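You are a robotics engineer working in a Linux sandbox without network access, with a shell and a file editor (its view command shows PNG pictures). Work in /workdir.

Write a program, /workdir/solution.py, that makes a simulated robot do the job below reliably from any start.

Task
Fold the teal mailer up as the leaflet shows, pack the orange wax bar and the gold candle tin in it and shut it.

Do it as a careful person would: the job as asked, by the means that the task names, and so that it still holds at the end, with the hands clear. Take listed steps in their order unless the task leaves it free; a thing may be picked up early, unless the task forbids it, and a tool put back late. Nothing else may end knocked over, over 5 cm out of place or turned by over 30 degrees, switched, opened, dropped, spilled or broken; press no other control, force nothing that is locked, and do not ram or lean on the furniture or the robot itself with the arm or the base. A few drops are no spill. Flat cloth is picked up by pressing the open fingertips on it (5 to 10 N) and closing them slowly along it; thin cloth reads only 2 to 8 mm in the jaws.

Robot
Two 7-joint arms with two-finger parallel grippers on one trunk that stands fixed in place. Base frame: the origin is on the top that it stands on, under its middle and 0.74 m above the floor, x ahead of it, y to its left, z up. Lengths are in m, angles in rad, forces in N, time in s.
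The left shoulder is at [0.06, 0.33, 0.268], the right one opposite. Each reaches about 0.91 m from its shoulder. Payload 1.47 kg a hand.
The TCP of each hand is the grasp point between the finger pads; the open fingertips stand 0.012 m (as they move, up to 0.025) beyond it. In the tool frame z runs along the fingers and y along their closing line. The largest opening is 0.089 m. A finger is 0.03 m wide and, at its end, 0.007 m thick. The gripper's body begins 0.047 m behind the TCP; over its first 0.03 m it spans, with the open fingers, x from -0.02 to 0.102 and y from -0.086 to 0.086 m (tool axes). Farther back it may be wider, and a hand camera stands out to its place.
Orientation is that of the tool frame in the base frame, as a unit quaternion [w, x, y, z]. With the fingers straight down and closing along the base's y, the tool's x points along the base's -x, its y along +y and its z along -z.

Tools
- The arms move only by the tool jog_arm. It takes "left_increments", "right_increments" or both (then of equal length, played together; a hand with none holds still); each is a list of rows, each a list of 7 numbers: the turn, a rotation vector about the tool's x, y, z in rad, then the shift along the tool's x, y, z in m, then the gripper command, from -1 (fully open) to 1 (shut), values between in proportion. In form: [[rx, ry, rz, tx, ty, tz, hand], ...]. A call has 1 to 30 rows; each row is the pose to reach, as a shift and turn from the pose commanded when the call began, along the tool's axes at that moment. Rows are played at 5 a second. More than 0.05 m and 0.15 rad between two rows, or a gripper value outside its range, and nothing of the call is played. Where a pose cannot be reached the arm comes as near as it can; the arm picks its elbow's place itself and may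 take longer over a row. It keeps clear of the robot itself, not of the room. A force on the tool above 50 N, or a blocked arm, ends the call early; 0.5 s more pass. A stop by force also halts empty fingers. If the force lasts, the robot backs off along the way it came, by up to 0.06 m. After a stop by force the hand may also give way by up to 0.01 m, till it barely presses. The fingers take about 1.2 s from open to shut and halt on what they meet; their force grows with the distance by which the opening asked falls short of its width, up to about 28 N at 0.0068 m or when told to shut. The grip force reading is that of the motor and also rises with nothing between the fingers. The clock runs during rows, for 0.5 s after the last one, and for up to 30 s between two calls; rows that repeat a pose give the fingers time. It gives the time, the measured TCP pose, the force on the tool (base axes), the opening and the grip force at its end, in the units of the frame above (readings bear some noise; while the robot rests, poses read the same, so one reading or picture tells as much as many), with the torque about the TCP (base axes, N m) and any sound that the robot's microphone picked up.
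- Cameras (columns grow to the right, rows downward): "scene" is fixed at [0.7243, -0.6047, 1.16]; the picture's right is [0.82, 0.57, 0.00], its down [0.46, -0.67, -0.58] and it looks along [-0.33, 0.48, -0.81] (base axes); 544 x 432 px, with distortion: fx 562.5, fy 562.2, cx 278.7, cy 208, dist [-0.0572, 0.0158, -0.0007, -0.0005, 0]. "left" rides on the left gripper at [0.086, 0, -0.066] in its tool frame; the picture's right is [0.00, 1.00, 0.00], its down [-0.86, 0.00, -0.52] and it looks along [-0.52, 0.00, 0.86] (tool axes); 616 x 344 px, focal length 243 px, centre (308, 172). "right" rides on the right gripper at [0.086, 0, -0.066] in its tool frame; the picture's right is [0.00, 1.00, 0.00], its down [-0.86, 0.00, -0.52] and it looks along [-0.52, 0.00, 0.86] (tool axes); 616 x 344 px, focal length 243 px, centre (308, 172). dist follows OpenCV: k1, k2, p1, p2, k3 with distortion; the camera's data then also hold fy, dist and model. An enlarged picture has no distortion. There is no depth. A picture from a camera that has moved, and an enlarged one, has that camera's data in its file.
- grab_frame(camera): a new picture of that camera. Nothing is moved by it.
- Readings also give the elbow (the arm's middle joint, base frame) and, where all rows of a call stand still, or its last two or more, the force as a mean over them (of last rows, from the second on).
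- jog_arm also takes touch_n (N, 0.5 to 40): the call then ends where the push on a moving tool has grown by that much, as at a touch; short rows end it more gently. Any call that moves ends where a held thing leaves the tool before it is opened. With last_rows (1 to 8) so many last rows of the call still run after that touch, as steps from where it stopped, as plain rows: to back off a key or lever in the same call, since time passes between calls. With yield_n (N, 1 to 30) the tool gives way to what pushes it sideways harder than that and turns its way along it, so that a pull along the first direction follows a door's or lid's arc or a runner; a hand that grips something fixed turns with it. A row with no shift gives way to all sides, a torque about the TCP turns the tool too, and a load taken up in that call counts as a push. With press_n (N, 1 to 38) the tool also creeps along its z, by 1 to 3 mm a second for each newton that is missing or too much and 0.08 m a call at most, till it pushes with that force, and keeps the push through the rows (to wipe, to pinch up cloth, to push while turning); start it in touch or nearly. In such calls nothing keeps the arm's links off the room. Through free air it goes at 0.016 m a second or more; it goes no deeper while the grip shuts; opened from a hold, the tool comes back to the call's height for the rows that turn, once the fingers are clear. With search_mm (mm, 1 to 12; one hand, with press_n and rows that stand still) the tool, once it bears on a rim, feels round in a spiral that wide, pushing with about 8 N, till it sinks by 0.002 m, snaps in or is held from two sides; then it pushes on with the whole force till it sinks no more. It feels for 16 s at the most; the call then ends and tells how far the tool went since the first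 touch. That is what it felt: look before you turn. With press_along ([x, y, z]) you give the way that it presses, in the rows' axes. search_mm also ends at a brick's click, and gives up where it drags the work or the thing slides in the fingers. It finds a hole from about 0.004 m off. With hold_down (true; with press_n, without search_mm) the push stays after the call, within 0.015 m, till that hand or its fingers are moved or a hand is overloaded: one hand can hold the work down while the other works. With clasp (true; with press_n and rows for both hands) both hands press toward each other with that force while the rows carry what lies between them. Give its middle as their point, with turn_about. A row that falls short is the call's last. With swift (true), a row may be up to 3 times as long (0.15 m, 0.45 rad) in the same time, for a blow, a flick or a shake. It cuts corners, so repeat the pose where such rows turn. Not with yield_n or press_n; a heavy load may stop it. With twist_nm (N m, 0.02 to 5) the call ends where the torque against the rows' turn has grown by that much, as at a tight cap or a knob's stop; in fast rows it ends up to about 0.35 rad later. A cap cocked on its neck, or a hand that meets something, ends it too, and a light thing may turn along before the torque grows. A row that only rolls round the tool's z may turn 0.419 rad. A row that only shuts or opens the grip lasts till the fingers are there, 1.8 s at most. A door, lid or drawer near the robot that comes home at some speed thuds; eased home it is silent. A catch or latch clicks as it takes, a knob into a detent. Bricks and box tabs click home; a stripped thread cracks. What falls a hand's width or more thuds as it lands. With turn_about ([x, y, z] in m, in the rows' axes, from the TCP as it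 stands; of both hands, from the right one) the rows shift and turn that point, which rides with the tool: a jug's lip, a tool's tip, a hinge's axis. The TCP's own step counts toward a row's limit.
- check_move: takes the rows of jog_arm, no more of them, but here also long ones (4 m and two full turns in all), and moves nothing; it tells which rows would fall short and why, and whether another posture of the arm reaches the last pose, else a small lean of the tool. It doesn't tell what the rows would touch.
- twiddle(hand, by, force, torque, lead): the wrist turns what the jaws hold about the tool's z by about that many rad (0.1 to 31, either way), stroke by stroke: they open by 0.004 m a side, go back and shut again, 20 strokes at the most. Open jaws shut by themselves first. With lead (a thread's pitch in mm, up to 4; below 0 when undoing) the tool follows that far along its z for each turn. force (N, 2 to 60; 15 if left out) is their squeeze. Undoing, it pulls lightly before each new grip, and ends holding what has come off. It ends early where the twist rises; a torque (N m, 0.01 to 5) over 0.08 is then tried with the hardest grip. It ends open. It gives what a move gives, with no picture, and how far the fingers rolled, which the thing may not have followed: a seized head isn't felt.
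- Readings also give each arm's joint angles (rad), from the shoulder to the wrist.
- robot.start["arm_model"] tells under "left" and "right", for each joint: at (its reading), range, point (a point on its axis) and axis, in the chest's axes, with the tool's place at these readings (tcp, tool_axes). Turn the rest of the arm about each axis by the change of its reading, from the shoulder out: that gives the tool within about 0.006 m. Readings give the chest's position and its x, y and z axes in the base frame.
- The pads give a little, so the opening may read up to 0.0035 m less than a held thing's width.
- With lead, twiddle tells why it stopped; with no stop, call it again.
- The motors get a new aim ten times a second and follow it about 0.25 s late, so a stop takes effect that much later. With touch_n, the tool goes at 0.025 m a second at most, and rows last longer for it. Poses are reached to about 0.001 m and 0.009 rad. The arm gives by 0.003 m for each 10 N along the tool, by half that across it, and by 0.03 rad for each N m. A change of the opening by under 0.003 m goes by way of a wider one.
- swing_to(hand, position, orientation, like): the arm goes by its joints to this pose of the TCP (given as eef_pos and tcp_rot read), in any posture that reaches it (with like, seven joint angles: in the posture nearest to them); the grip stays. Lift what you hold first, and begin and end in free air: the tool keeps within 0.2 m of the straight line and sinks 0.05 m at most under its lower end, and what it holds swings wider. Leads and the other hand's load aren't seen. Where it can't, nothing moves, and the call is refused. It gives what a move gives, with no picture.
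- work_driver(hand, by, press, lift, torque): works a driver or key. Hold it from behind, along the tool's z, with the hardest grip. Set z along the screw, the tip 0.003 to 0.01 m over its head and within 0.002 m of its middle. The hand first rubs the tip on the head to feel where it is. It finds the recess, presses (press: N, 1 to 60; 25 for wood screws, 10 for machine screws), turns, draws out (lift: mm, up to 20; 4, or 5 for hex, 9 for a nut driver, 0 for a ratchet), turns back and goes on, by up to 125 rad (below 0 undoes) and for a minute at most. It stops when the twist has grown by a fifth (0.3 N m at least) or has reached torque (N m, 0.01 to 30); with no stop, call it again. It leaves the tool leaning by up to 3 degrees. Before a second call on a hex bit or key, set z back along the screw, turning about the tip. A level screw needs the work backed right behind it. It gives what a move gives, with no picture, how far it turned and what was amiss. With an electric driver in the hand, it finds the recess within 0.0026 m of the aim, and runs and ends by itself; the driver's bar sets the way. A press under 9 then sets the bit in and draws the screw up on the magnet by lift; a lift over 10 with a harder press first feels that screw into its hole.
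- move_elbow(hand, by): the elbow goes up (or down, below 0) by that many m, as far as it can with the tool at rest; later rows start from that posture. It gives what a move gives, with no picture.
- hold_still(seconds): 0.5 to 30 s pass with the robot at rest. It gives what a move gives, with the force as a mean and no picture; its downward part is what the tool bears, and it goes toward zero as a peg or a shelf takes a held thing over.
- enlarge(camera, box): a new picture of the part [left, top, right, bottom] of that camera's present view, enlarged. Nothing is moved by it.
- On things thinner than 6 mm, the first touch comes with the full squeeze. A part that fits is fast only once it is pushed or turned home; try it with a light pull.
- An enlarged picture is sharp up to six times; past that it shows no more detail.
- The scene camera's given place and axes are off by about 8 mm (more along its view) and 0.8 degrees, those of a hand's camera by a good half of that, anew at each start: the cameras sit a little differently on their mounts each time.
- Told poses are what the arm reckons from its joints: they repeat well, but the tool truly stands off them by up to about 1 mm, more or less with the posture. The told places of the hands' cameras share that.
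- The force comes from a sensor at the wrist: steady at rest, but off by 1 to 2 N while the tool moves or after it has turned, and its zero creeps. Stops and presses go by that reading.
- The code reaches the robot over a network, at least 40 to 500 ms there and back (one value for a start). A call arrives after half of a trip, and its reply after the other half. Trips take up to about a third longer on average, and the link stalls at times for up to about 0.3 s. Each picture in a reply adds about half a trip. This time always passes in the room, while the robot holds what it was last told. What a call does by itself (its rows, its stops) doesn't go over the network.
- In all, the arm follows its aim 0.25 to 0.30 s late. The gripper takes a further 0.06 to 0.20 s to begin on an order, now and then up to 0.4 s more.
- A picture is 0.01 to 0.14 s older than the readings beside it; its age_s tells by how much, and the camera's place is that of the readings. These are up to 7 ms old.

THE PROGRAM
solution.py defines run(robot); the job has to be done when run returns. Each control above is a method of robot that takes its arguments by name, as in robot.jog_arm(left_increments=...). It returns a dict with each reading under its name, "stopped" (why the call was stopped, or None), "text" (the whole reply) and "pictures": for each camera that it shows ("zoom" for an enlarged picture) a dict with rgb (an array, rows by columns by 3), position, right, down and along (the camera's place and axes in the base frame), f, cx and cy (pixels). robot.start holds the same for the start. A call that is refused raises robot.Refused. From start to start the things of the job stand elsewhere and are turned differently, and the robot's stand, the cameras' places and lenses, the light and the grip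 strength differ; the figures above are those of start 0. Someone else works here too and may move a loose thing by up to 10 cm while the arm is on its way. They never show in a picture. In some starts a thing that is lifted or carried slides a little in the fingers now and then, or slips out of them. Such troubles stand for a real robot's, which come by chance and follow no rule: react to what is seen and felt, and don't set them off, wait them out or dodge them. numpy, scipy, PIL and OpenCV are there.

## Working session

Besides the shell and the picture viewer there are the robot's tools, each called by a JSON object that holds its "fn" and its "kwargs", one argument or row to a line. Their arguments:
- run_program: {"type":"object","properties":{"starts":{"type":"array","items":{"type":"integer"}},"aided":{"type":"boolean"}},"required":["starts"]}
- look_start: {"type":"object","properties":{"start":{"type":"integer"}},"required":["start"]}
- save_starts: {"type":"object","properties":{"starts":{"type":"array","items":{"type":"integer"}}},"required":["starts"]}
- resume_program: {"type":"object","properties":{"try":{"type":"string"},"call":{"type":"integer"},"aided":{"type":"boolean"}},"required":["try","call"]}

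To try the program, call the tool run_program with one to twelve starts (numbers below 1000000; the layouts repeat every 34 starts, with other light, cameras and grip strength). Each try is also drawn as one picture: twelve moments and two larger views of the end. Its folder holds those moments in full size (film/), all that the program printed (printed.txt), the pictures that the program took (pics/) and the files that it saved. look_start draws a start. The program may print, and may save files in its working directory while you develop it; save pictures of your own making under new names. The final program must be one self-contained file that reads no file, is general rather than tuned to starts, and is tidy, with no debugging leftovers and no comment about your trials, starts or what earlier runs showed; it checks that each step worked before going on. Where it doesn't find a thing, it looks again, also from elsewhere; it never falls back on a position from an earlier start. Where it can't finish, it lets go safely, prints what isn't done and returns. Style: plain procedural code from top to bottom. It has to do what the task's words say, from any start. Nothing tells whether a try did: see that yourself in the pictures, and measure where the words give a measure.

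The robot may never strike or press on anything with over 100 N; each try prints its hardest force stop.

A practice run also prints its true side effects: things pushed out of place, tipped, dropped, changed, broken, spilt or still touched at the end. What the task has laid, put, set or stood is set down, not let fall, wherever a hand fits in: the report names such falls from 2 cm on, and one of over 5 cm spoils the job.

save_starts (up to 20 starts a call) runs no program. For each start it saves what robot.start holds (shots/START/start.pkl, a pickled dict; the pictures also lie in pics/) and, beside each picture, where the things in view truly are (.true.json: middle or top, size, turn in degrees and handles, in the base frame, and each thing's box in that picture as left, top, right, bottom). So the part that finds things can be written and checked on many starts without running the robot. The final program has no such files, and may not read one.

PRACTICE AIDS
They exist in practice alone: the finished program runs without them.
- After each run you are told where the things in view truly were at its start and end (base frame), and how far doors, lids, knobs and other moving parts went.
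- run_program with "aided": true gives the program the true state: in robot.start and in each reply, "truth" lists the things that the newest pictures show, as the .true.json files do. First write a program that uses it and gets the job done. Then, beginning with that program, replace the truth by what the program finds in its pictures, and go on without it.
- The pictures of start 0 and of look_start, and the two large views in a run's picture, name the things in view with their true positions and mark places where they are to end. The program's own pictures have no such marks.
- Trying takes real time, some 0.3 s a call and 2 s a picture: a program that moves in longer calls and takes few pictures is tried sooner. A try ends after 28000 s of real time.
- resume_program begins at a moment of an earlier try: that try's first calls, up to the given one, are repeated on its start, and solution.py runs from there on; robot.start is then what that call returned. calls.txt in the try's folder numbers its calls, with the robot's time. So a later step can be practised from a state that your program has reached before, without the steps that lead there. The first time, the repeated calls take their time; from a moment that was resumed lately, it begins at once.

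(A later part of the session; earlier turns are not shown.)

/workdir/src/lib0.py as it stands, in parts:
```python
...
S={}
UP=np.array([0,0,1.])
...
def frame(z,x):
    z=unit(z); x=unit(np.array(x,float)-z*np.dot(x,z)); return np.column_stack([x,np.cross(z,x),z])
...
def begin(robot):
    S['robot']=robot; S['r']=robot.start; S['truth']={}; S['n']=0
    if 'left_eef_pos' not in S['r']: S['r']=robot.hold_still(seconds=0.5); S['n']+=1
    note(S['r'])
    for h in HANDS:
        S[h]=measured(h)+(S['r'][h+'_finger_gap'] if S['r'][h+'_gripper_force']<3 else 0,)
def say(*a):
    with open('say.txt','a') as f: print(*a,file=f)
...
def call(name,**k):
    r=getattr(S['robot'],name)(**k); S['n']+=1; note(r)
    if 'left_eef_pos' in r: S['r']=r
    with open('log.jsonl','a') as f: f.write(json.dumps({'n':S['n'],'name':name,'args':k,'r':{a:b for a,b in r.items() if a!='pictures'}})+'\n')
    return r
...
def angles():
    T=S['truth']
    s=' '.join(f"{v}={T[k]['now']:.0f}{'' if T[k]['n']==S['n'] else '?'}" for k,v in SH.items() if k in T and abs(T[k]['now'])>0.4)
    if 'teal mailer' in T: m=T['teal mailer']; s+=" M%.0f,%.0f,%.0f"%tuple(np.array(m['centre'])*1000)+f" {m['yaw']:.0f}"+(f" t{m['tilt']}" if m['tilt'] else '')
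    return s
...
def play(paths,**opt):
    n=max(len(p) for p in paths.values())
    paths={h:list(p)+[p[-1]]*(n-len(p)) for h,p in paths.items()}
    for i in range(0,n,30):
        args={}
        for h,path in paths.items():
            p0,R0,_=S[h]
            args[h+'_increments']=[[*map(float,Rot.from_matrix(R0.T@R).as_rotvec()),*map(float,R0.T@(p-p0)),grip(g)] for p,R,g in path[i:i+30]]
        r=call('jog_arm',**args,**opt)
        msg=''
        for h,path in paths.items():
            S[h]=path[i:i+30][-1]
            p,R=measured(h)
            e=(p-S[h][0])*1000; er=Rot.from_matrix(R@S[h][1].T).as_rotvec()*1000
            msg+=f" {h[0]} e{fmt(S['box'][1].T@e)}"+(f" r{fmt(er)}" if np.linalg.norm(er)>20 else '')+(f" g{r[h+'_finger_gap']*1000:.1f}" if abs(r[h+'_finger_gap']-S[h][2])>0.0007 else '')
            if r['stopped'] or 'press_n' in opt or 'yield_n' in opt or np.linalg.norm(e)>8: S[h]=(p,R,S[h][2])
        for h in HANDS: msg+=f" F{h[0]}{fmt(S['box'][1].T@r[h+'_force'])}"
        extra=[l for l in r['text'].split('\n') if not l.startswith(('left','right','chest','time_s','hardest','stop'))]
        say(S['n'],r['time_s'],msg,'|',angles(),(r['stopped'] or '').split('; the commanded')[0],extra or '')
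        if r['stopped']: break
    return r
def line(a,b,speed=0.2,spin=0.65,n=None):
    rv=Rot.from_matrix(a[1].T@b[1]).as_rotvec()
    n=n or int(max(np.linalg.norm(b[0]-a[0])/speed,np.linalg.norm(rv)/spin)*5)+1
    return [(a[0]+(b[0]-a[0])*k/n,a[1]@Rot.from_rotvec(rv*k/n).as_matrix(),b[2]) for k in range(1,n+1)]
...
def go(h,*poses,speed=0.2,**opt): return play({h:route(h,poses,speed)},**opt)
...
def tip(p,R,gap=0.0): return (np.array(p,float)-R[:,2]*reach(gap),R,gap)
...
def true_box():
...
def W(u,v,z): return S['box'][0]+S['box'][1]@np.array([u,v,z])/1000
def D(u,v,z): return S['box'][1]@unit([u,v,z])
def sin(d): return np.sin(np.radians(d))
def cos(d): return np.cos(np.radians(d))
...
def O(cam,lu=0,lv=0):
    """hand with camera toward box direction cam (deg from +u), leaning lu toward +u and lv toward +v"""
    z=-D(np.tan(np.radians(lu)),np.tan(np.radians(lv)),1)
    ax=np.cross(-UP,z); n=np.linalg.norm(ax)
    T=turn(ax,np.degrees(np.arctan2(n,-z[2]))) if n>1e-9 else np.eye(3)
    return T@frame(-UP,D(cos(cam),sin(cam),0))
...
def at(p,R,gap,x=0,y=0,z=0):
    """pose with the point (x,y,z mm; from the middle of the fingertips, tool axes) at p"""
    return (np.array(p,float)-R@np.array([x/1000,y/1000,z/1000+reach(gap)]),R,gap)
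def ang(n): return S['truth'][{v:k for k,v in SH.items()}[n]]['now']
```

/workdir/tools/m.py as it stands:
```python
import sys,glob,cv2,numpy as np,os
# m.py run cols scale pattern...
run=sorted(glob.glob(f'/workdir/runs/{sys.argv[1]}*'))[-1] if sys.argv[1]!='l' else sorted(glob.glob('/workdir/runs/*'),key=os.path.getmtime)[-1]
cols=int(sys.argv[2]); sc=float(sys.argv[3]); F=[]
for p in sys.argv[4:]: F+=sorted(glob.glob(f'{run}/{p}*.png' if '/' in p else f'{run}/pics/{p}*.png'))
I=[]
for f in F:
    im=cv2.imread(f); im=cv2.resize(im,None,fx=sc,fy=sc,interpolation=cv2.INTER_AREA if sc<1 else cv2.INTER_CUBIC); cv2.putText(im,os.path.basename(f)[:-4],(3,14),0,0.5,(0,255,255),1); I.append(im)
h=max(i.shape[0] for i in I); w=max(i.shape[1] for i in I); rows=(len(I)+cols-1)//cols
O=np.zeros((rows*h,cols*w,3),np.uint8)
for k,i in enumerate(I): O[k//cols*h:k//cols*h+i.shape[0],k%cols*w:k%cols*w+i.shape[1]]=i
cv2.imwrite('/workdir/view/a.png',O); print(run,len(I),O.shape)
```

```bash
cd /workdir; tools/s; python3 tools/m.py l 3 0.8 '*zoom' film/1
```

```text
/workdir/runs/009_start5
00:40:18
1 1.6  l e(-0.7 0.5 0.0) Fl(-0.6 0.1 0.0) Fr(0.1 0.0 0.2) |  M247,-39,2 86  
2 6.1 swing right [ 0.53 -0.3   0.    2.51  0.    0.93  0.6 ] [0.518, -0.304, 0.012, 2.513, 0.002, 0.932, 0.595] [-0.2 -0.1  0. ] None
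3 9.6 swing left [ 0.71 -0.18  0.    2.43 -0.    0.9   0.65] [0.679, -0.18, 0.033, 2.426, 0.009, 0.894, 0.639] [ 0.   0.  -0.9] None
4 11.3  l e(-0.5 0.4 -0.1) r e(0.0 0.5 0.1) Fl(-0.4 1.0 -0.9) Fr(3.9 -1.4 -0.6) |  M247,-39,2 86  
5 14.1  l e(-1.2 0.1 5.9) g81.6 r e(0.0 -0.1 -0.2) Fl(1.3 6.5 17.4) Fr(3.9 -1.2 -0.5) |  M248,-40,2 86  
6 15.8  r e(-0.3 -2.2 0.6) Fl(0.9 6.5 16.9) Fr(3.0 -5.7 -0.4) | F=1 M247,-40,2 86  
7 19.6  r e(-0.2 0.3 0.2) Fl(1.0 6.2 16.3) Fr(4.0 -1.3 -0.6) |  M247,-40,2 86  
8 21.5  r e(0.4 0.2 -0.1) Fl(1.0 6.0 16.5) Fr(4.0 -1.3 -0.6) |  M247,-40,2 86  
9 23.4  r e(-0.1 0.3 -0.3) Fl(1.1 6.2 16.3) Fr(4.0 -1.2 -0.6) |  M247,-40,2 86  
10 25.3  r e(-0.5 -0.0 -0.6) Fl(1.1 5.9 16.1) Fr(4.0 -1.4 -0.9) |  M247,-40,2 86  
11 27.2  r e(-0.3 -0.3 -0.7) Fl(1.0 6.2 16.0) Fr(3.6 -1.4 -1.0) |  M247,-40,2 86  
12 29.5  r e(0.1 0.2 -0.3) Fl(1.0 5.7 16.2) Fr(3.8 -1.5 -0.7) |  M247,-40,2 86  
13 31.6  r e(-0.4 -0.4 -0.4) Fl(0.9 6.0 16.1) Fr(3.9 -1.1 -0.4) |  M247,-40,2 86  
 M247,-40,2 86
15 39.6  r e(-0.5 0.2 0.1) Fl(1.2 5.6 15.8) Fr(4.1 -1.1 -0.9) |  M247,-40,2 86  
16 42.3  r e(0.3 0.6 -0.1) Fl(0.9 5.8 16.0) Fr(3.1 -1.0 -0.7) |  M247,-40,2 86  
17 45.0  r e(-0.2 -0.3 0.2) Fl(0.9 5.7 15.6) Fr(2.9 -0.6 -0.6) | rt=0 M247,-40,2 86  
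20 47.7  r e(0.1 -0.0 0.2) Fl(0.6 5.5 15.7) Fr(4.1 -1.1 -0.9) | rt=0 M247,-40,2 86  
21 50.4  r e(-0.4 -0.3 -0.2) Fl(1.0 5.4 15.8) Fr(2.9 -1.0 -0.8) | rt=0 M247,-40,2 86  
22 53.1  r e(0.2 -0.3 -0.1) Fl(0.9 5.1 15.5) Fr(3.0 -1.0 -0.7) | rt=0 M247,-40,2 86  
24 55.6  r e(0.1 -0.1 -0.2) Fl(1.1 5.0 15.7) Fr(3.7 -1.1 -0.5) | rt=0 M247,-40,2 86  
25 59.3  r e(-0.1 0.0 0.1) Fl(1.1 5.2 15.8) Fr(3.5 -0.9 -0.8) | rt=0 M247,-40,2 86  
26 62.1  r e(-0.5 -0.1 -0.2) Fl(0.9 5.2 15.5) Fr(3.1 -1.1 -0.4) | rt=0 M247,-40,2 86  
28 64.4  r e(-0.3 0.1 -0.1) Fl(1.0 4.9 15.4) Fr(4.1 -1.2 -0.8) | rt=0 M248,-40,2 86  
29 68.2  r e(-0.2 0.0 -0.6) Fl(0.7 4.6 15.5) Fr(3.2 -1.4 -0.1) | rt=0 M248,-40,2 86  
30 70.9  r e(0.4 -0.2 -0.1) Fl(0.7 4.5 15.6) Fr(3.2 -0.9 -0.4) | rt=0 M248,-40,2 86  
rt=0 M248,-40,2 86
rt=0 M248,-40,2 86
/workdir/runs/009_start5 6 (696, 1536, 3)
```

View /workdir/view/a.png

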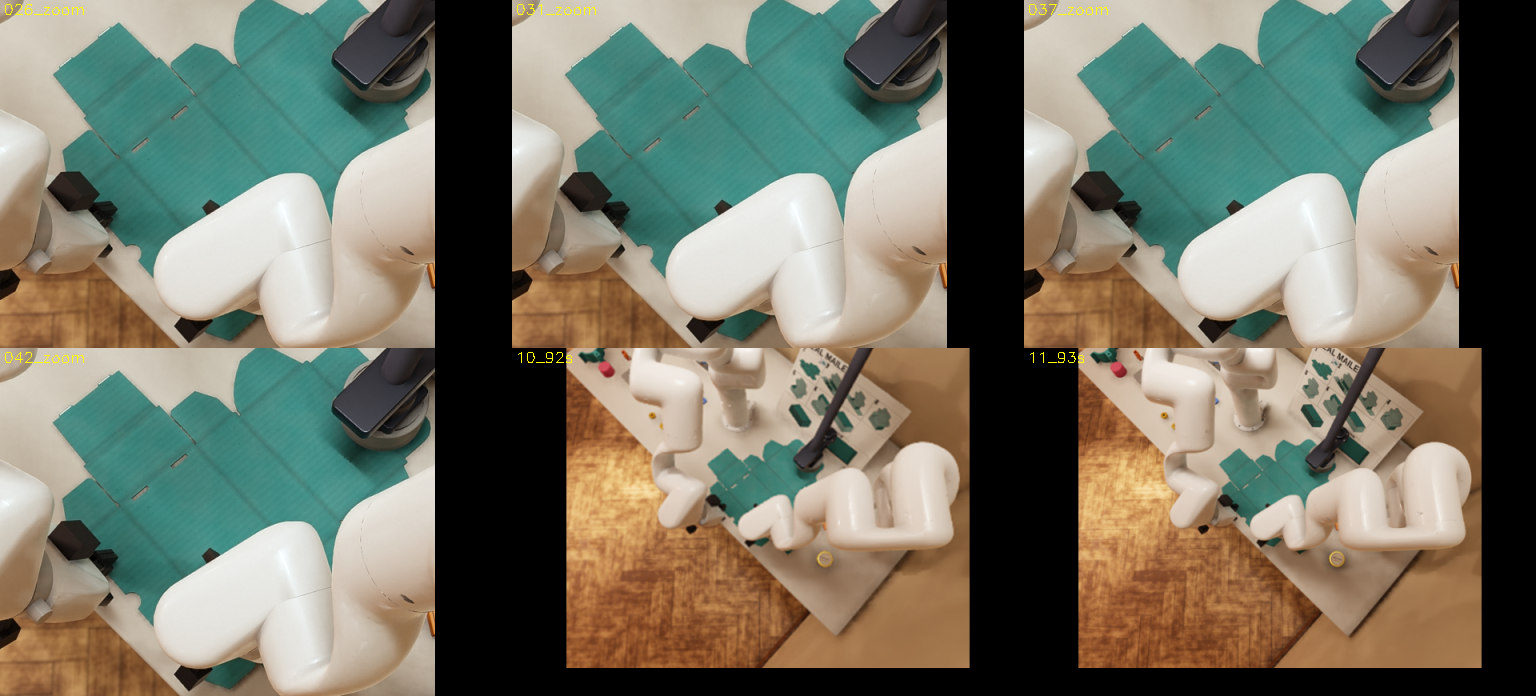

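```bash
cd /workdir; cat > src/e6.py <<'E'
def run(robot):
    begin(robot); true_box()
    for name,R,gap,x,y,z0,d in (('side',O(-90),0,-15,0,-0.3,2.5),('side4',O(-90),0,-15,0,-0.3,4.5),('outer',O(-180),0,0,-7,-0.3,3),('pad',O(-180,0,-6),0.05,0,25,0.5,3)):
        say(name, R[:,1]@D(0,1,0))
        if R[:,1]@D(0,1,0)>0: y=-y
        def edge(a,r=62.5-d): return at(W(-50,-56.5-r*cos(a),z0+r*sin(a)),R,gap,x,y)
        go('right',at(W(-50,-130,20),R,gap,x,y))
        go('right',at(W(-50,-124,z0+0.5),R,gap,x,y),edge(0),speed=0.02)
        for a in (1,2,4,8,15): go('right',edge(a),speed=0.02)
        go('right',at(W(-50,-130,20),R,gap,x,y))
E
cat src/lib0.py src/e6.py > solution.py
```

```text
(no output)
```

{"fn": "resume_program", "kwargs": {
  "try": "009_start5",
  "call": 5,
  "aided": true
}}

```text
start 5: the program ran to its end; ended at 54 s after 32 calls; force stops 0; side effects: post box is still touched; post box right side is still touched; picture: runs/010_start5/film.png
truly, at the start (base frame, m): teal mailer middle [0.247, -0.039, 0.002], turned 86.0 degrees; orange wax bar middle [0.118, 0.197, 0.009], turned -126.0 degrees; teal mailer inside top [0.243, -0.039, 0.003], turned 86.0 degrees; gold candle tin middle [0.239, 0.288, 0.01], turned 115.0 degrees; teal mailer front wall middle [0.335, -0.045, 0.002], turned to 0.0 degrees (shut 90.0, open 0.0); teal mailer left front ear middle [0.326, -0.165, 0.002], turned to -0.0 degrees (shut 90.0, open 0.0); teal mailer right front ear middle [0.342, 0.075, 0.002], turned to -0.0 degrees (shut 90.0, open 0.0); teal mailer left outer wall middle [0.239, -0.169, 0.002], turned to 0.0 degrees (shut 90.0, open 0.0); teal mailer left wall top middle [0.236, -0.204, 0.002], turned to 0.0 degrees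 (shut 90.0, open 0.0); teal mailer right outer wall middle [0.256, 0.09, 0.002], turned to -0.0 degrees (shut 90.0, open 0.0); teal mailer left inner wall middle [0.234, -0.238, 0.002], turned to 0.0 degrees (shut 90.0, open 0.0); teal mailer right wall top middle [0.258, 0.125, 0.002], turned to 0.0 degrees (shut 90.0, open 0.0); teal mailer back wall middle [0.159, -0.034, 0.002], turned to -0.0 degrees (shut 90.0, open 0.0); teal mailer right inner wall middle [0.26, 0.159, 0.002], turned to 0.0 degrees (shut 90.0, open 0.0); teal mailer left back ear middle [0.153, -0.153, 0.002], turned to 0.0 degrees (shut 90.0, open 0.0); teal mailer right back ear middle [0.169, 0.086, 0.002], turned to 0.0 degrees (shut 90.0, open 0.0)
truly, at the end (base frame, m): teal mailer middle [0.246, -0.039, 0.002], turned 85.0 degrees; orange wax bar middle [0.118, 0.197, 0.009], turned -126.0 degrees; teal mailer inside top [0.242, -0.039, 0.003], turned 85.0 degrees; gold candle tin middle [0.239, 0.288, 0.01], turned 115.0 degrees; teal mailer right outer wall middle [0.257, 0.09, 0.002], turned to -0.0 degrees (shut 90.0, open 0.0); teal mailer right wall top middle [0.26, 0.125, 0.002], turned to 0.5 degrees (shut 90.0, open 0.0); teal mailer front wall middle [0.333, -0.047, 0.002], turned to 1.2 degrees (shut 90.0, open 0.0); teal mailer right front ear middle [0.342, 0.073, 0.002], turned to 0.0 degrees (shut 90.0, open 0.0); teal mailer left front ear middle [0.322, -0.166, 0.002], turned to -0.0 degrees (shut 90.0, open 0.0); teal mailer right inner wall middle [0.263, 0.159, 0.002], turned to -0.0 degrees (shut 90.0, open 0.0); teal mailer right back ear middle [0.17, 0.088, 0.002], turned to 0.2 degrees (shut 90.0, open 0.0); teal mailer left outer wall middle [0.235,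 -0.169, 0.002], turned to 0.0 degrees (shut 90.0, open 0.0); teal mailer back wall middle [0.158, -0.032, 0.002], turned to -0.0 degrees (shut 90.0, open 0.0); teal mailer left wall top middle [0.232, -0.204, 0.002], turned to -0.0 degrees (shut 90.0, open 0.0); teal mailer right lid wing middle [0.081, 0.085, 0.002], turned to 0.2 degrees (shut 90.0, open 0.0); teal mailer left inner wall middle [0.229, -0.238, 0.002], turned to -0.0 degrees (shut 90.0, open 0.0)
truly, parts that move: teal mailer front wall turns from 90 (shut) to 0 (open) degrees: 0 at the start, 0 to 6.6 on the way, 1.2 at the end; teal mailer left front ear turns from 90 (shut) to 0 (open) degrees: -0 at the start, -0 to -0 on the way, -0 at the end; teal mailer right front ear turns from 90 (shut) to 0 (open) degrees: -0 at the start, -0 to -0 on the way, 0 at the end; teal mailer left outer wall turns from 90 (shut) to 0 (open) degrees: 0 at the start, 0 to 0 on the way, 0 at the end; teal mailer left wall top turns from 90 (shut) to 0 (open) degrees: 0 at the start, 0 to 0 on the way, -0 at the end; teal mailer right outer wall turns from 90 (shut) to 0 (open) degrees: -0 at the start, -0 to 0.1 on the way, -0 at the end; teal mailer left inner wall turns from 90 (shut) to 0 (open) degrees: 0 at the start, 0 to 0 on the way, -0 at the end; teal mailer right wall top turns from 90 (shut) to 0 (open) degrees: 0 at the start, 0 to 0.5 on the way, 0.5 at the end
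```

```bash
cd /workdir; tools/s
```

```text
/workdir/runs/010_start5
00:42:44
side -5.807824349220834e-17
1 15.0  r e(0.1 0.4 0.2) Fl(1.5 6.5 17.2) Fr(4.2 -1.4 -0.5) |  M248,-40,2 86  
2 17.6  r e(-0.3 -2.2 0.8) Fl(1.2 6.4 16.7) Fr(3.7 -5.8 -0.6) |  M247,-39,2 86  
3 18.6  r e(-0.3 -2.1 0.1) Fl(1.2 6.4 17.0) Fr(2.8 -5.6 -1.1) | F=1 M247,-39,2 86  
4 19.5  r e(-0.5 -2.0 0.3) Fl(1.0 6.2 16.6) Fr(2.9 -6.0 -1.1) | F=2 M247,-39,2 86  
5 20.4  r e(-0.5 -2.0 -0.4) Fl(1.3 6.5 16.7) Fr(3.2 -6.0 -2.0) | F=3 M247,-39,2 86  
6 21.5  r e(-0.4 -1.5 -0.2) Fl(1.2 5.9 16.7) Fr(3.4 -5.3 -2.4) | F=6 M247,-39,2 86  
7 22.6  r e(0.1 0.2 -0.1) Fl(1.2 5.9 16.4) Fr(4.0 -1.2 -0.6) |  M247,-39,2 86  
8 23.5  r e(0.3 0.1 0.3) Fl(1.1 5.7 16.4) Fr(4.1 -1.3 -0.6) |  M247,-39,2 86  
side4 -5.807824349220834e-17
9 24.4  r e(0.2 0.1 0.4) Fl(1.0 5.8 16.4) Fr(4.1 -1.2 -0.8) |  M247,-39,2 86  
10 26.9  r e(-0.2 -2.8 1.1) Fl(1.4 5.7 16.3) Fr(2.6 -6.6 -0.9) | F=1 M246,-39,2 85  
11 27.9  r e(-0.4 -2.1 0.7) Fl(1.3 5.7 16.1) Fr(1.7 -6.7 -1.2) | F=1 M246,-39,2 85  
12 28.8  r e(-0.4 -2.0 -0.2) Fl(1.5 5.6 16.0) Fr(2.6 -5.6 -1.3) | F=2 M246,-39,2 85  
13 29.7  r e(-0.5 -2.1 0.3) Fl(1.4 5.6 16.2) Fr(2.9 -5.8 -1.8) | F=4 M246,-39,2 85  
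14 30.8  r e(-0.6 -2.1 -0.0) Fl(1.5 5.5 16.2) Fr(3.3 -5.6 -2.4) | F=7 M246,-39,2 85  
15 31.9  r e(-0.1 -0.0 -0.3) Fl(1.4 5.4 16.0) Fr(3.9 -1.1 -0.6) | rt=0 M245,-39,2 85  
16 32.8  r e(-0.2 0.2 -0.3) Fl(1.4 5.4 16.2) Fr(4.2 -1.3 -0.6) | rt=0 M245,-39,2 85  
outer 1.0
17 36.1  r e(-0.2 0.5 0.3) Fl(1.3 5.4 16.0) Fr(2.5 -0.6 -0.5) | rt=0 M245,-39,2 85  
18 38.6  r e(0.2 -0.1 0.4) Fl(1.4 5.2 16.0) Fr(2.3 -1.7 -0.3) | rt=0 M246,-39,2 85  
19 39.5  r e(0.2 -0.2 -0.6) Fl(1.4 5.1 15.7) Fr(2.3 -1.5 -0.4) | rt=0 M246,-39,2 85  
20 40.5  r e(0.4 -0.3 -0.6) Fl(1.2 5.3 15.9) Fr(2.7 -1.2 -0.7) | F=1 rt=0 M246,-39,2 85  
21 41.4  r e(0.4 -0.2 -0.4) Fl(1.4 5.2 15.8) Fr(2.8 -0.7 -0.3) | F=1 rt=0 M246,-39,2 85  
22 42.5  r e(-0.4 -0.2 0.1) Fl(1.3 5.2 15.8) Fr(2.8 -0.6 -0.6) | F=1 rt=0 M246,-39,2 85  
23 43.6  r e(0.1 0.0 0.1) Fl(1.2 5.1 15.9) Fr(3.0 -0.8 -0.4) | F=1 rt=0 M246,-39,2 85  
24 44.5  r e(0.3 -0.2 -0.1) Fl(1.2 5.1 15.6) Fr(2.8 -0.5 -0.8) | F=1 rt=0 M246,-39,2 85  
pad 0.9945218953682733
25 46.0  r e(0.1 -0.0 -0.1) Fl(1.2 5.1 15.6) Fr(2.6 -0.9 -0.7) | F=1 rt=0 M246,-39,2 85  
26 48.3  r e(0.0 -0.3 0.1) Fl(1.1 5.2 15.9) Fr(1.5 -2.4 -0.5) | F=1 rt=0 M246,-39,2 85  
27 49.2  r e(0.3 -0.2 -0.1) Fl(1.1 4.9 15.7) Fr(2.2 -2.4 -1.4) | F=2 rt=0 M246,-39,2 85  
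28 50.1  r e(0.3 -0.2 -0.3) Fl(1.1 5.0 15.7) Fr(2.4 -1.7 -1.4) | F=2 rt=0 M246,-39,2 85  
29 51.0  r e(0.2 -0.6 0.2) Fl(1.3 4.8 15.8) Fr(2.6 -0.7 -1.1) | F=1 rt=0 M246,-39,2 85  
30 52.1  r e(0.4 0.6 -0.9) Fl(1.1 4.8 15.9) Fr(2.8 -0.8 -0.6) | F=1 rt=0 M246,-39,2 85  
31 53.2  r e(0.6 0.3 -0.1) Fl(1.1 4.6 15.3) Fr(2.0 -0.4 -0.7) | F=1 rt=0 M246,-39,2 85  
32 54.1  r e(0.1 -0.5 0.4) Fl(1.4 4.8 15.7) Fr(2.8 -0.5 -0.3) | F=1 rt=0 M246,-39,2 85  
```

```bash
cd /workdir; cat > src/e7.py <<'E'
def run(robot):
    begin(robot); true_box()
    go('left',tip(W(115,0,25),O(-90,0,-20),0.08),tip(W(75,10,15),O(0,12),0.07))
    go('left',at(W(80,10,-7),O(0,12),0.07,15),speed=0.03)
    R=O(-180,0,-8); gap=0.03; y=-15; z0=0.5
    def edge(a,r=58): return at(W(-45,-56.5-r*cos(a),z0+r*sin(a)),O(-180,0,-8-a),gap,0,y)
    go('right',at(W(-45,-130,20),R,gap,0,y))
    go('right',at(W(-45,-124,z0+0.5),R,gap,0,y),edge(0),speed=0.02)
    for a in (4,8,12,16,20,25): go('right',edge(a),speed=0.02)
    if ang('F')<15: return
    go('right',edge(28,52),speed=0.02)
    def push(a,r=50): return at(W(-45,-56.5-r*cos(a)-1.5*sin(a),1.5+r*sin(a)-1.5*cos(a)),O(-180,0,-30 if a<120 else -30),0.089,0,-44.5)
    p=at(W(-45,-56.5-52*cos(28),z0+52*sin(28)),O(-180,0,-36),gap,0,y)
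    go('right',at(W(-45,-125,20),O(-180,0,-36),gap,0,y),speed=0.02)
    Q=O(-180,0,-35)
    def push(a,r=48): return at(W(-45,-56.5-r*cos(a)-1.5*sin(a),max(9,1.5+r*sin(a)-1.5*cos(a))),Q,0,0,7)
    go('right',at(W(-45,-130,20),R,gap,0,y))
    go('right',at(W(-45,-124,z0+0.5),R,gap,0,y),*[edge(a) for a in range(0,26,3)],edge(30,52),speed=0.03)
    def held(a,r=50): return at(W(-45,-56.5-r*cos(a)-1.5*sin(a),1.5+r*sin(a)-1.5*cos(a)),O(-180,0,-min(38,100-a)),gap,0,y)
    for top in (45,60,90):
        go('right',*[held(a) for a in range(30,top+1,5)],speed=0.05)
        for d in (10,20,30): go('right',held(top-d),speed=0.05)
    go('right',held(50),held(50,80),speed=0.05)
    go('right',at(W(-45,-130,30),Q,0,0,7))
    for top in (105,120,135,150):
        go('right',*[push(a) for a in range(50,top+1,5)],speed=0.1)
        go('right',*[push(a) for a in range(top,50,-10)],speed=0.1)
    call('hold_still',seconds=20); say(angles())
    go('right',at(W(-45,-150,60),Q,0,0,7),([0.42,-0.2,0.1],frame(-UP,[0,-1,0]),0))
    go('left',tip(W(75,10,150),O(0,12),0.089),([0.42,0.05,0.15],frame([0,-0.52,-0.86],[0,-1,0]),0.089))
E
cat src/lib0.py src/e7.py | sed '$d' > solution.py
```

```text
(no output)
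```

{"fn": "resume_program", "kwargs": {
  "try": "009_start5",
  "call": 5,
  "aided": true
}}

```text
start 5: the program ran to its end; ended at 32 s after 10 calls; force stops 0; side effects: post box is still touched; picture: runs/011_start5/film.png
truly, at the start (base frame, m): teal mailer middle [0.247, -0.039, 0.002], turned 86.0 degrees; orange wax bar middle [0.118, 0.197, 0.009], turned -126.0 degrees; teal mailer inside top [0.243, -0.039, 0.003], turned 86.0 degrees; gold candle tin middle [0.239, 0.288, 0.01], turned 115.0 degrees; teal mailer front wall middle [0.335, -0.045, 0.002], turned to 0.0 degrees (shut 90.0, open 0.0); teal mailer left front ear middle [0.326, -0.165, 0.002], turned to -0.0 degrees (shut 90.0, open 0.0); teal mailer right front ear middle [0.342, 0.075, 0.002], turned to -0.0 degrees (shut 90.0, open 0.0); teal mailer left outer wall middle [0.239, -0.169, 0.002], turned to 0.0 degrees (shut 90.0, open 0.0); teal mailer left wall top middle [0.236, -0.204, 0.002], turned to 0.0 degrees (shut 90.0, open 0.0); teal mailer right outer wall middle [0.256, 0.09, 0.002], turned to -0.0 degrees (shut 90.0, open 0.0); teal mailer left inner wall middle [0.234, -0.238, 0.002], turned to 0.0 degrees (shut 90.0, open 0.0); teal mailer right wall top middle [0.258, 0.125, 0.002], turned to 0.0 degrees (shut 90.0, open 0.0); teal mailer back wall middle [0.159, -0.034, 0.002], turned to -0.0 degrees (shut 90.0, open 0.0); teal mailer right inner wall middle [0.26, 0.159, 0.002], turned to 0.0 degrees (shut 90.0, open 0.0); teal mailer left back ear middle [0.153, -0.153, 0.002], turned to 0.0 degrees (shut 90.0, open 0.0); teal mailer right back ear middle [0.169, 0.086, 0.002], turned to 0.0 degrees (shut 90.0, open 0.0)
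truly, at the end (base frame, m): teal mailer middle [0.245, -0.039, 0.002], turned 86.0 degrees; orange wax bar middle [0.118, 0.197, 0.009], turned -126.0 degrees; teal mailer inside top [0.241, -0.039, 0.003], turned 86.0 degrees; gold candle tin middle [0.239, 0.288, 0.01], turned 115.0 degrees; teal mailer right outer wall middle [0.254, 0.091, 0.002], turned to 0.0 degrees (shut 90.0, open 0.0); teal mailer front wall middle [0.333, -0.045, 0.002], turned to 0.1 degrees (shut 90.0, open 0.0); teal mailer left front ear middle [0.323, -0.165, 0.002], turned to 0.2 degrees (shut 90.0, open 0.0); teal mailer right back ear middle [0.167, 0.087, 0.002], turned to 0.1 degrees (shut 90.0, open 0.0); teal mailer right wall top middle [0.257, 0.126, 0.002], turned to 0.4 degrees (shut 90.0, open 0.0); teal mailer right front ear middle [0.34, 0.075, 0.002], turned to 0.0 degrees (shut 90.0, open 0.0); teal mailer back wall middle [0.157, -0.033, 0.002], turned to 0.0 degrees (shut 90.0, open 0.0); teal mailer right inner wall middle [0.259, 0.16, 0.002], turned to -0.0 degrees (shut 90.0, open 0.0); teal mailer left outer wall middle [0.236, -0.169, 0.002], turned to -0.0 degrees (shut 90.0, open 0.0); teal mailer left wall top middle [0.234, -0.203, 0.002], turned to 0.0 degrees (shut 90.0, open 0.0); teal mailer right lid wing middle [0.079, 0.083, 0.002], turned to 0.0 degrees (shut 90.0, open 0.0); teal mailer lid middle [0.071, -0.027, 0.002], turned to -0.0 degrees (shut 90.0, open 0.0)
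truly, parts that move: teal mailer front wall turns from 90 (shut) to 0 (open) degrees: 0 at the start, 0 to 0.1 on the way, 0.1 at the end; teal mailer left front ear turns from 90 (shut) to 0 (open) degrees: -0 at the start, -0 to 0.2 on the way, 0.2 at the end; teal mailer right front ear turns from 90 (shut) to 0 (open) degrees: -0 at the start, -0 to -0 on the way, 0 at the end; teal mailer left outer wall turns from 90 (shut) to 0 (open) degrees: 0 at the start, 0 to 0.1 on the way, -0 at the end; teal mailer left wall top turns from 90 (shut) to 0 (open) degrees: 0 at the start, 0 to 0 on the way, 0 at the end; teal mailer right outer wall turns from 90 (shut) to 0 (open) degrees: -0 at the start, -0 to -0 on the way, 0 at the end; teal mailer left inner wall turns from 90 (shut) to 0 (open) degrees: 0 at the start, 0 to 0 on the way, -0 at the end; teal mailer right wall top turns from 90 (shut) to 0 (open) degrees: 0 at the start, 0 to 0.4 on the way, 0.4 at the end
```

```bash
cd /workdir; tools/s
```

```text
/workdir/runs/011_start5
00:44:35
1 15.3  l e(36.4 -15.8 -0.6) r(-95.9 113.6 -1531.8) Fl(-0.1 0.4 -0.6) Fr(4.1 -1.2 -0.2) |  M248,-40,2 86 stopped in row 3 (left hand): the held thing left the tool 
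2 18.4  l e(-2.8 -5.7 7.9) r(-15.6 -26.3 2.0) g71.9 Fl(2.6 -4.5 15.6) Fr(4.0 -1.3 -1.0) |  M251,-40,2 88  
3 21.8  r e(0.2 -0.1 0.1) Fl(1.7 -4.0 15.3) Fr(2.5 -0.6 -0.9) |  M250,-40,2 87  
4 24.1  r e(-0.6 -2.8 0.4) g30.8 Fl(0.8 -1.4 15.3) Fr(0.3 -5.7 0.6) |  M246,-39,2 86  
5 26.0  r e(-0.4 -0.9 -1.0) Fl(0.7 -1.2 15.2) Fr(2.6 -0.7 -0.5) |  M245,-39,2 86  
6 27.9  r e(0.1 -0.5 -0.3) Fl(0.5 -1.2 14.9) Fr(2.0 -0.8 -0.8) |  M245,-39,2 86  
7 29.0  r e(0.1 0.3 -0.4) Fl(0.6 -1.2 15.1) Fr(2.0 -1.2 -0.8) |  M245,-39,2 86  
8 30.1  r e(0.2 -0.5 -0.4) Fl(0.5 -1.0 15.2) Fr(2.0 -1.2 -0.4) |  M245,-39,2 86  
9 31.2  r e(-0.2 0.0 0.1) Fl(0.5 -1.0 15.2) Fr(1.9 -1.2 -0.8) |  M245,-39,2 86  
10 32.3  r e(0.1 -0.3 -0.2) Fl(0.5 -1.1 15.2) Fr(1.7 -0.7 -0.8) |  M245,-39,2 86  
```

```bash
cd /workdir; python3 - <<'E'
s=open('src/lib0.py').read()
s=s.replace("""        if r['stopped']: break
""","""        if r['stopped'] and 'held thing' in r['stopped']:
            k=max(0,i+int(r['stopped'].split('row ')[1].split()[0])-1) if 'in row' in r['stopped'] else min(n,i+30)-1
            m=max(len(line(S[h],p[k])) for h,p in paths.items())
            return play({h:line(S[h],p[k],n=m)+p[k+1:] for h,p in paths.items()},**opt)
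        if r['stopped']: break
""")
open('src/lib0.py','w').write(s)
E
cat > src/e7.py <<'E'
def run(robot):
    begin(robot); true_box()
    go('left',tip(W(115,0,25),O(-90,0,-20),0.08),at(W(80,10,12),O(0,12),0.07,15))
    go('left',at(W(80,10,-5),O(0,12),0.07,15),speed=0.03)
    true_box()
    R=O(-180,0,-8); gap=0.03; y=-15; z0=0.7
    def edge(a,r=62): return at(W(-45,-56.5-r*cos(a),z0+r*sin(a)),O(-180,0,-8-a),gap,0,y)
    go('right',at(W(-45,-130,20),R,gap,0,y))
    go('right',at(W(-45,-124,z0+0.5),R,gap,0,y),edge(0),speed=0.02)
    p=lambda: dict(press_n=6,press_along=list(S['right'][1].T@D(0,1,0)))
    play({'right':[S['right']]*5},**p())
    off=S['right'][0]-edge(0)[0]
    sh=lambda q:(q[0]+off,q[1],q[2])
    play({'right':[sh(edge(a)) for a in (0,0,1,2,4,6,8,10,12,14,16,19,22,25)]},**p())
    if ang('F')<15: return
    Q=O(-180,0,-35)
    def push(a,r=48): return at(W(-45,-56.5-r*cos(a)-1.5*sin(a),max(9,1.5+r*sin(a)-1.5*cos(a))),Q,0,0,7)
    def held(a,r=50): return at(W(-45,-56.5-r*cos(a)-1.5*sin(a),1.5+r*sin(a)-1.5*cos(a)),O(-180,0,-min(38,100-a)),gap,0,y)
    for top in (45,60,90):
        go('right',*[held(a) for a in range(30,top+1,5)],speed=0.05)
        for d in (10,20,30): go('right',held(top-d),speed=0.05)
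    go('right',held(50),held(50,80),speed=0.05)
    go('right',at(W(-45,-130,30),Q,0,0,7))
    for top in (105,120,135,150):
        go('right',*[push(a) for a in range(50,top+1,5)],speed=0.1)
        go('right',*[push(a) for a in range(top,50,-10)],speed=0.1)
    call('hold_still',seconds=20); say(angles())
E
cat src/lib0.py src/e7.py > solution.py
```

```text
(no output)
```

{"fn": "resume_program", "kwargs": {
  "try": "009_start5",
  "call": 5,
  "aided": true
}}

```text
start 5: the program ran to its end; ended at 33 s after 7 calls; force stops 0; side effects: post box is still touched; picture: runs/012_start5/film.png
truly, at the start (base frame, m): teal mailer middle [0.247, -0.039, 0.002], turned 86.0 degrees; orange wax bar middle [0.118, 0.197, 0.009], turned -126.0 degrees; teal mailer inside top [0.243, -0.039, 0.003], turned 86.0 degrees; gold candle tin middle [0.239, 0.288, 0.01], turned 115.0 degrees; teal mailer front wall middle [0.335, -0.045, 0.002], turned to 0.0 degrees (shut 90.0, open 0.0); teal mailer left front ear middle [0.326, -0.165, 0.002], turned to -0.0 degrees (shut 90.0, open 0.0); teal mailer right front ear middle [0.342, 0.075, 0.002], turned to -0.0 degrees (shut 90.0, open 0.0); teal mailer left outer wall middle [0.239, -0.169, 0.002], turned to 0.0 degrees (shut 90.0, open 0.0); teal mailer left wall top middle [0.236, -0.204, 0.002], turned to 0.0 degrees (shut 90.0, open 0.0); teal mailer right outer wall middle [0.256, 0.09, 0.002], turned to -0.0 degrees (shut 90.0, open 0.0); teal mailer left inner wall middle [0.234, -0.238, 0.002], turned to 0.0 degrees (shut 90.0, open 0.0); teal mailer right wall top middle [0.258, 0.125, 0.002], turned to 0.0 degrees (shut 90.0, open 0.0); teal mailer back wall middle [0.159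, -0.034, 0.002], turned to -0.0 degrees (shut 90.0, open 0.0); teal mailer right inner wall middle [0.26, 0.159, 0.002], turned to 0.0 degrees (shut 90.0, open 0.0); teal mailer left back ear middle [0.153, -0.153, 0.002], turned to 0.0 degrees (shut 90.0, open 0.0); teal mailer right back ear middle [0.169, 0.086, 0.002], turned to 0.0 degrees (shut 90.0, open 0.0)
truly, at the end (base frame, m): teal mailer middle [0.247, -0.04, 0.002], turned 85.0 degrees; orange wax bar middle [0.118, 0.197, 0.009], turned -126.0 degrees; teal mailer inside top [0.243, -0.04, 0.003], turned 85.0 degrees; gold candle tin middle [0.239, 0.288, 0.01], turned 115.0 degrees; teal mailer right outer wall middle [0.257, 0.089, 0.002], turned to 0.0 degrees (shut 90.0, open 0.0); teal mailer front wall middle [0.334, -0.047, 0.002], turned to 0.0 degrees (shut 90.0, open 0.0); teal mailer right back ear middle [0.17, 0.086, 0.002], turned to 0.0 degrees (shut 90.0, open 0.0); teal mailer left front ear middle [0.323, -0.167, 0.002], turned to 0.0 degrees (shut 90.0, open 0.0); teal mailer right wall top middle [0.26, 0.124, 0.002], turned to 0.4 degrees (shut 90.0, open 0.0); teal mailer back wall middle [0.159, -0.033, 0.002], turned to 0.0 degrees (shut 90.0, open 0.0); teal mailer right front ear middle [0.342, 0.072, 0.002], turned to 0.0 degrees (shut 90.0, open 0.0); teal mailer right inner wall middle [0.262, 0.158, 0.002], turned to -0.0 degrees (shut 90.0, open 0.0); teal mailer left outer wall middle [0.236, -0.17, 0.002], turned to 0.0 degrees (shut 90.0, open 0.0); teal mailer left wall top middle [0.234, -0.205, 0.002], turned to -0.0 degrees (shut 90.0, open 0.0); teal mailer right lid wing middle [0.081, 0.083, 0.002], turned to 0.0 degrees (shut 90.0, open 0.0); teal mailer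 lid middle [0.073, -0.027, 0.002], turned to -0.0 degrees (shut 90.0, open 0.0)
truly, parts that move: teal mailer front wall turns from 90 (shut) to 0 (open) degrees: 0 at the start, 0 to 0.2 on the way, 0 at the end; teal mailer left front ear turns from 90 (shut) to 0 (open) degrees: -0 at the start, -0 to -0 on the way, 0 at the end; teal mailer right front ear turns from 90 (shut) to 0 (open) degrees: -0 at the start, -0 to -0 on the way, 0 at the end; teal mailer left outer wall turns from 90 (shut) to 0 (open) degrees: 0 at the start, 0 to 0 on the way, 0 at the end; teal mailer left wall top turns from 90 (shut) to 0 (open) degrees: 0 at the start, 0 to 0 on the way, -0 at the end; teal mailer right outer wall turns from 90 (shut) to 0 (open) degrees: -0 at the start, -0 to -0 on the way, 0 at the end; teal mailer left inner wall turns from 90 (shut) to 0 (open) degrees: 0 at the start, 0 to 0 on the way, -0 at the end; teal mailer right wall top turns from 90 (shut) to 0 (open) degrees: 0 at the start, 0 to 0.4 on the way, 0.4 at the end
```

```bash
cd /workdir; tools/s
```

```text
/workdir/runs/012_start5
00:46:05
1 15.3  l e(45.9 -15.8 -0.7) r(-95.7 113.7 -1529.8) Fl(-0.2 0.4 -0.6) Fr(4.1 -1.2 -0.2) |  M248,-40,2 86 stopped in row 3 (left hand): the held thing left the tool 
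2 18.6  l e(0.1 0.4 0.0) Fl(-0.3 0.5 -0.9) Fr(4.1 -1.2 -0.9) |  M248,-40,2 86  
3 20.6  l e(-0.3 -0.7 6.9) g72.8 Fl(4.9 3.1 19.4) Fr(4.2 -1.3 -1.0) |  M248,-40,2 86  
4 24.6  r e(-0.3 -0.0 -0.4) Fl(3.4 4.3 18.4) Fr(2.7 -1.1 -0.9) |  M248,-40,2 86  
5 26.7  r e(0.2 -0.7 0.1) Fl(3.4 4.3 18.2) Fr(2.8 -1.9 -0.6) |  M248,-40,2 86  
6 28.9  r e(-0.5 0.6 0.6) g30.8 Fl(3.4 4.5 19.1) Fr(1.2 -5.7 -0.2) |  M247,-40,2 86  
7 32.4  r e(0.9 5.9 0.6) Fl(3.0 4.0 17.2) Fr(1.8 -1.0 -0.7) |  M247,-40,2 85  
```

```bash
cd /workdir; cat > src/e8.py <<'E'
def run(robot):
    begin(robot); true_box()
    for name,R,gap,x,y,z0 in (('outer',O(-180),0,0,7,-0.4),('outerlean',O(-180,0,8),0,0,7,-0.6),('pad',O(-180,0,-2.5),0.089,0,-44.5,0),('corner',O(-135),0,-15,7,-0.4)):
        say(name); true_box()
        def edge(a,r=62.5): return at(W(-45,-56.5-r*cos(a),z0+r*sin(a)),R,gap,x,y)
        go('right',at(W(-45,-130,20),R,gap,x,y),*[at(W(-45,-130,20),R,gap,x,y)]*4)
        go('right',at(W(-45,-124,z0+0.5),R,gap,x,y),edge(0,60),speed=0.02)
        play({'right':[S['right']]*6},press_n=6,press_along=list(S['right'][1].T@D(0,1,0)))
        d=(S['right'][0]-edge(0)[0])@D(0,1,0)*1000+2.5; say(d)
        for a in (2,5,8,11,15): go('right',edge(a,62.5-d),speed=0.02)
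        if ang('F')>12:
            for a in (20,30): go('right',edge(a,62.5-d),speed=0.02)
            return
        go('right',at(W(-45,-130,20),R,gap,x,y))
E
cat src/lib0.py src/e8.py > solution.py
```

```text
(no output)
```

{"fn": "resume_program", "kwargs": {
  "try": "012_start5",
  "call": 9,
  "aided": true
}}

```text
start 5: the program ran to its end; ended at 73 s after 36 calls; force stops 0; side effects: post box is still touched; picture: runs/013_start5/film.png
truly, at the start (base frame, m): teal mailer middle [0.247, -0.039, 0.002], turned 86.0 degrees; orange wax bar middle [0.118, 0.197, 0.009], turned -126.0 degrees; teal mailer inside top [0.243, -0.039, 0.003], turned 86.0 degrees; gold candle tin middle [0.239, 0.288, 0.01], turned 115.0 degrees; teal mailer front wall middle [0.335, -0.045, 0.002], turned to 0.0 degrees (shut 90.0, open 0.0); teal mailer left front ear middle [0.326, -0.165, 0.002], turned to -0.0 degrees (shut 90.0, open 0.0); teal mailer right front ear middle [0.342, 0.075, 0.002], turned to -0.0 degrees (shut 90.0, open 0.0); teal mailer left outer wall middle [0.239, -0.169, 0.002], turned to 0.0 degrees (shut 90.0, open 0.0); teal mailer left wall top middle [0.236, -0.204, 0.002], turned to 0.0 degrees (shut 90.0, open 0.0); teal mailer right outer wall middle [0.256, 0.09, 0.002], turned to -0.0 degrees (shut 90.0, open 0.0); teal mailer left inner wall middle [0.234, -0.238, 0.002], turned to 0.0 degrees (shut 90.0, open 0.0); teal mailer right wall top middle [0.258, 0.125, 0.002], turned to 0.0 degrees (shut 90.0, open 0.0); teal mailer back wall middle [0.159, -0.034, 0.002], turned to -0.0 degrees (shut 90.0, open 0.0); teal mailer right inner wall middle [0.26, 0.159, 0.002], turned to 0.0 degrees (shut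 90.0, open 0.0); teal mailer left back ear middle [0.153, -0.153, 0.002], turned to 0.0 degrees (shut 90.0, open 0.0); teal mailer right back ear middle [0.169, 0.086, 0.002], turned to 0.0 degrees (shut 90.0, open 0.0)
truly, at the end (base frame, m): teal mailer middle [0.241, -0.043, 0.002], turned 82.0 degrees; orange wax bar middle [0.118, 0.197, 0.009], turned -126.0 degrees; teal mailer inside top [0.237, -0.042, 0.003], turned 82.0 degrees; gold candle tin middle [0.239, 0.288, 0.01], turned 115.0 degrees; teal mailer right outer wall middle [0.258, 0.086, 0.002], turned to 0.0 degrees (shut 90.0, open 0.0); teal mailer front wall middle [0.328, -0.054, 0.002], turned to -0.0 degrees (shut 90.0, open 0.0); teal mailer right back ear middle [0.171, 0.088, 0.002], turned to 0.0 degrees (shut 90.0, open 0.0); teal mailer right wall top middle [0.263, 0.121, 0.002], turned to 0.4 degrees (shut 90.0, open 0.0); teal mailer left front ear middle [0.31, -0.173, 0.002], turned to 0.0 degrees (shut 90.0, open 0.0); teal mailer right front ear middle [0.343, 0.065, 0.002], turned to 0.0 degrees (shut 90.0, open 0.0); teal mailer back wall middle [0.153, -0.031, 0.002], turned to 0.0 degrees (shut 90.0, open 0.0); teal mailer right inner wall middle [0.267, 0.155, 0.002], turned to -0.0 degrees (shut 90.0, open 0.0); teal mailer left outer wall middle [0.223, -0.171, 0.002], turned to 0.0 degrees (shut 90.0, open 0.0); teal mailer lid middle [0.068, -0.019, 0.002], turned to -0.0 degrees (shut 90.0, open 0.0); teal mailer left wall top middle [0.219, -0.206, 0.002], turned to -0.0 degrees (shut 90.0, open 0.0); teal mailer left back ear middle [0.139, -0.15, 0.002], turned to 0.0 degrees (shut 90.0, open 0.0)
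truly, parts that move: teal mailer front wall turns from 90 (shut) to 0 (open) degrees: 0 at the start, 0 to 11.8 on the way, -0 at the end; teal mailer left front ear turns from 90 (shut) to 0 (open) degrees: -0 at the start, -0 to -0 on the way, 0 at the end; teal mailer right front ear turns from 90 (shut) to 0 (open) degrees: -0 at the start, -0 to -0 on the way, 0 at the end; teal mailer left outer wall turns from 90 (shut) to 0 (open) degrees: 0 at the start, 0 to 0 on the way, 0 at the end; teal mailer left wall top turns from 90 (shut) to 0 (open) degrees: 0 at the start, 0 to 0 on the way, -0 at the end; teal mailer right outer wall turns from 90 (shut) to 0 (open) degrees: -0 at the start, -0 to -0 on the way, 0 at the end; teal mailer left inner wall turns from 90 (shut) to 0 (open) degrees: 0 at the start, 0 to 0 on the way, -0 at the end; teal mailer right wall top turns from 90 (shut) to 0 (open) degrees: 0 at the start, 0 to 0.4 on the way, 0.4 at the end
```

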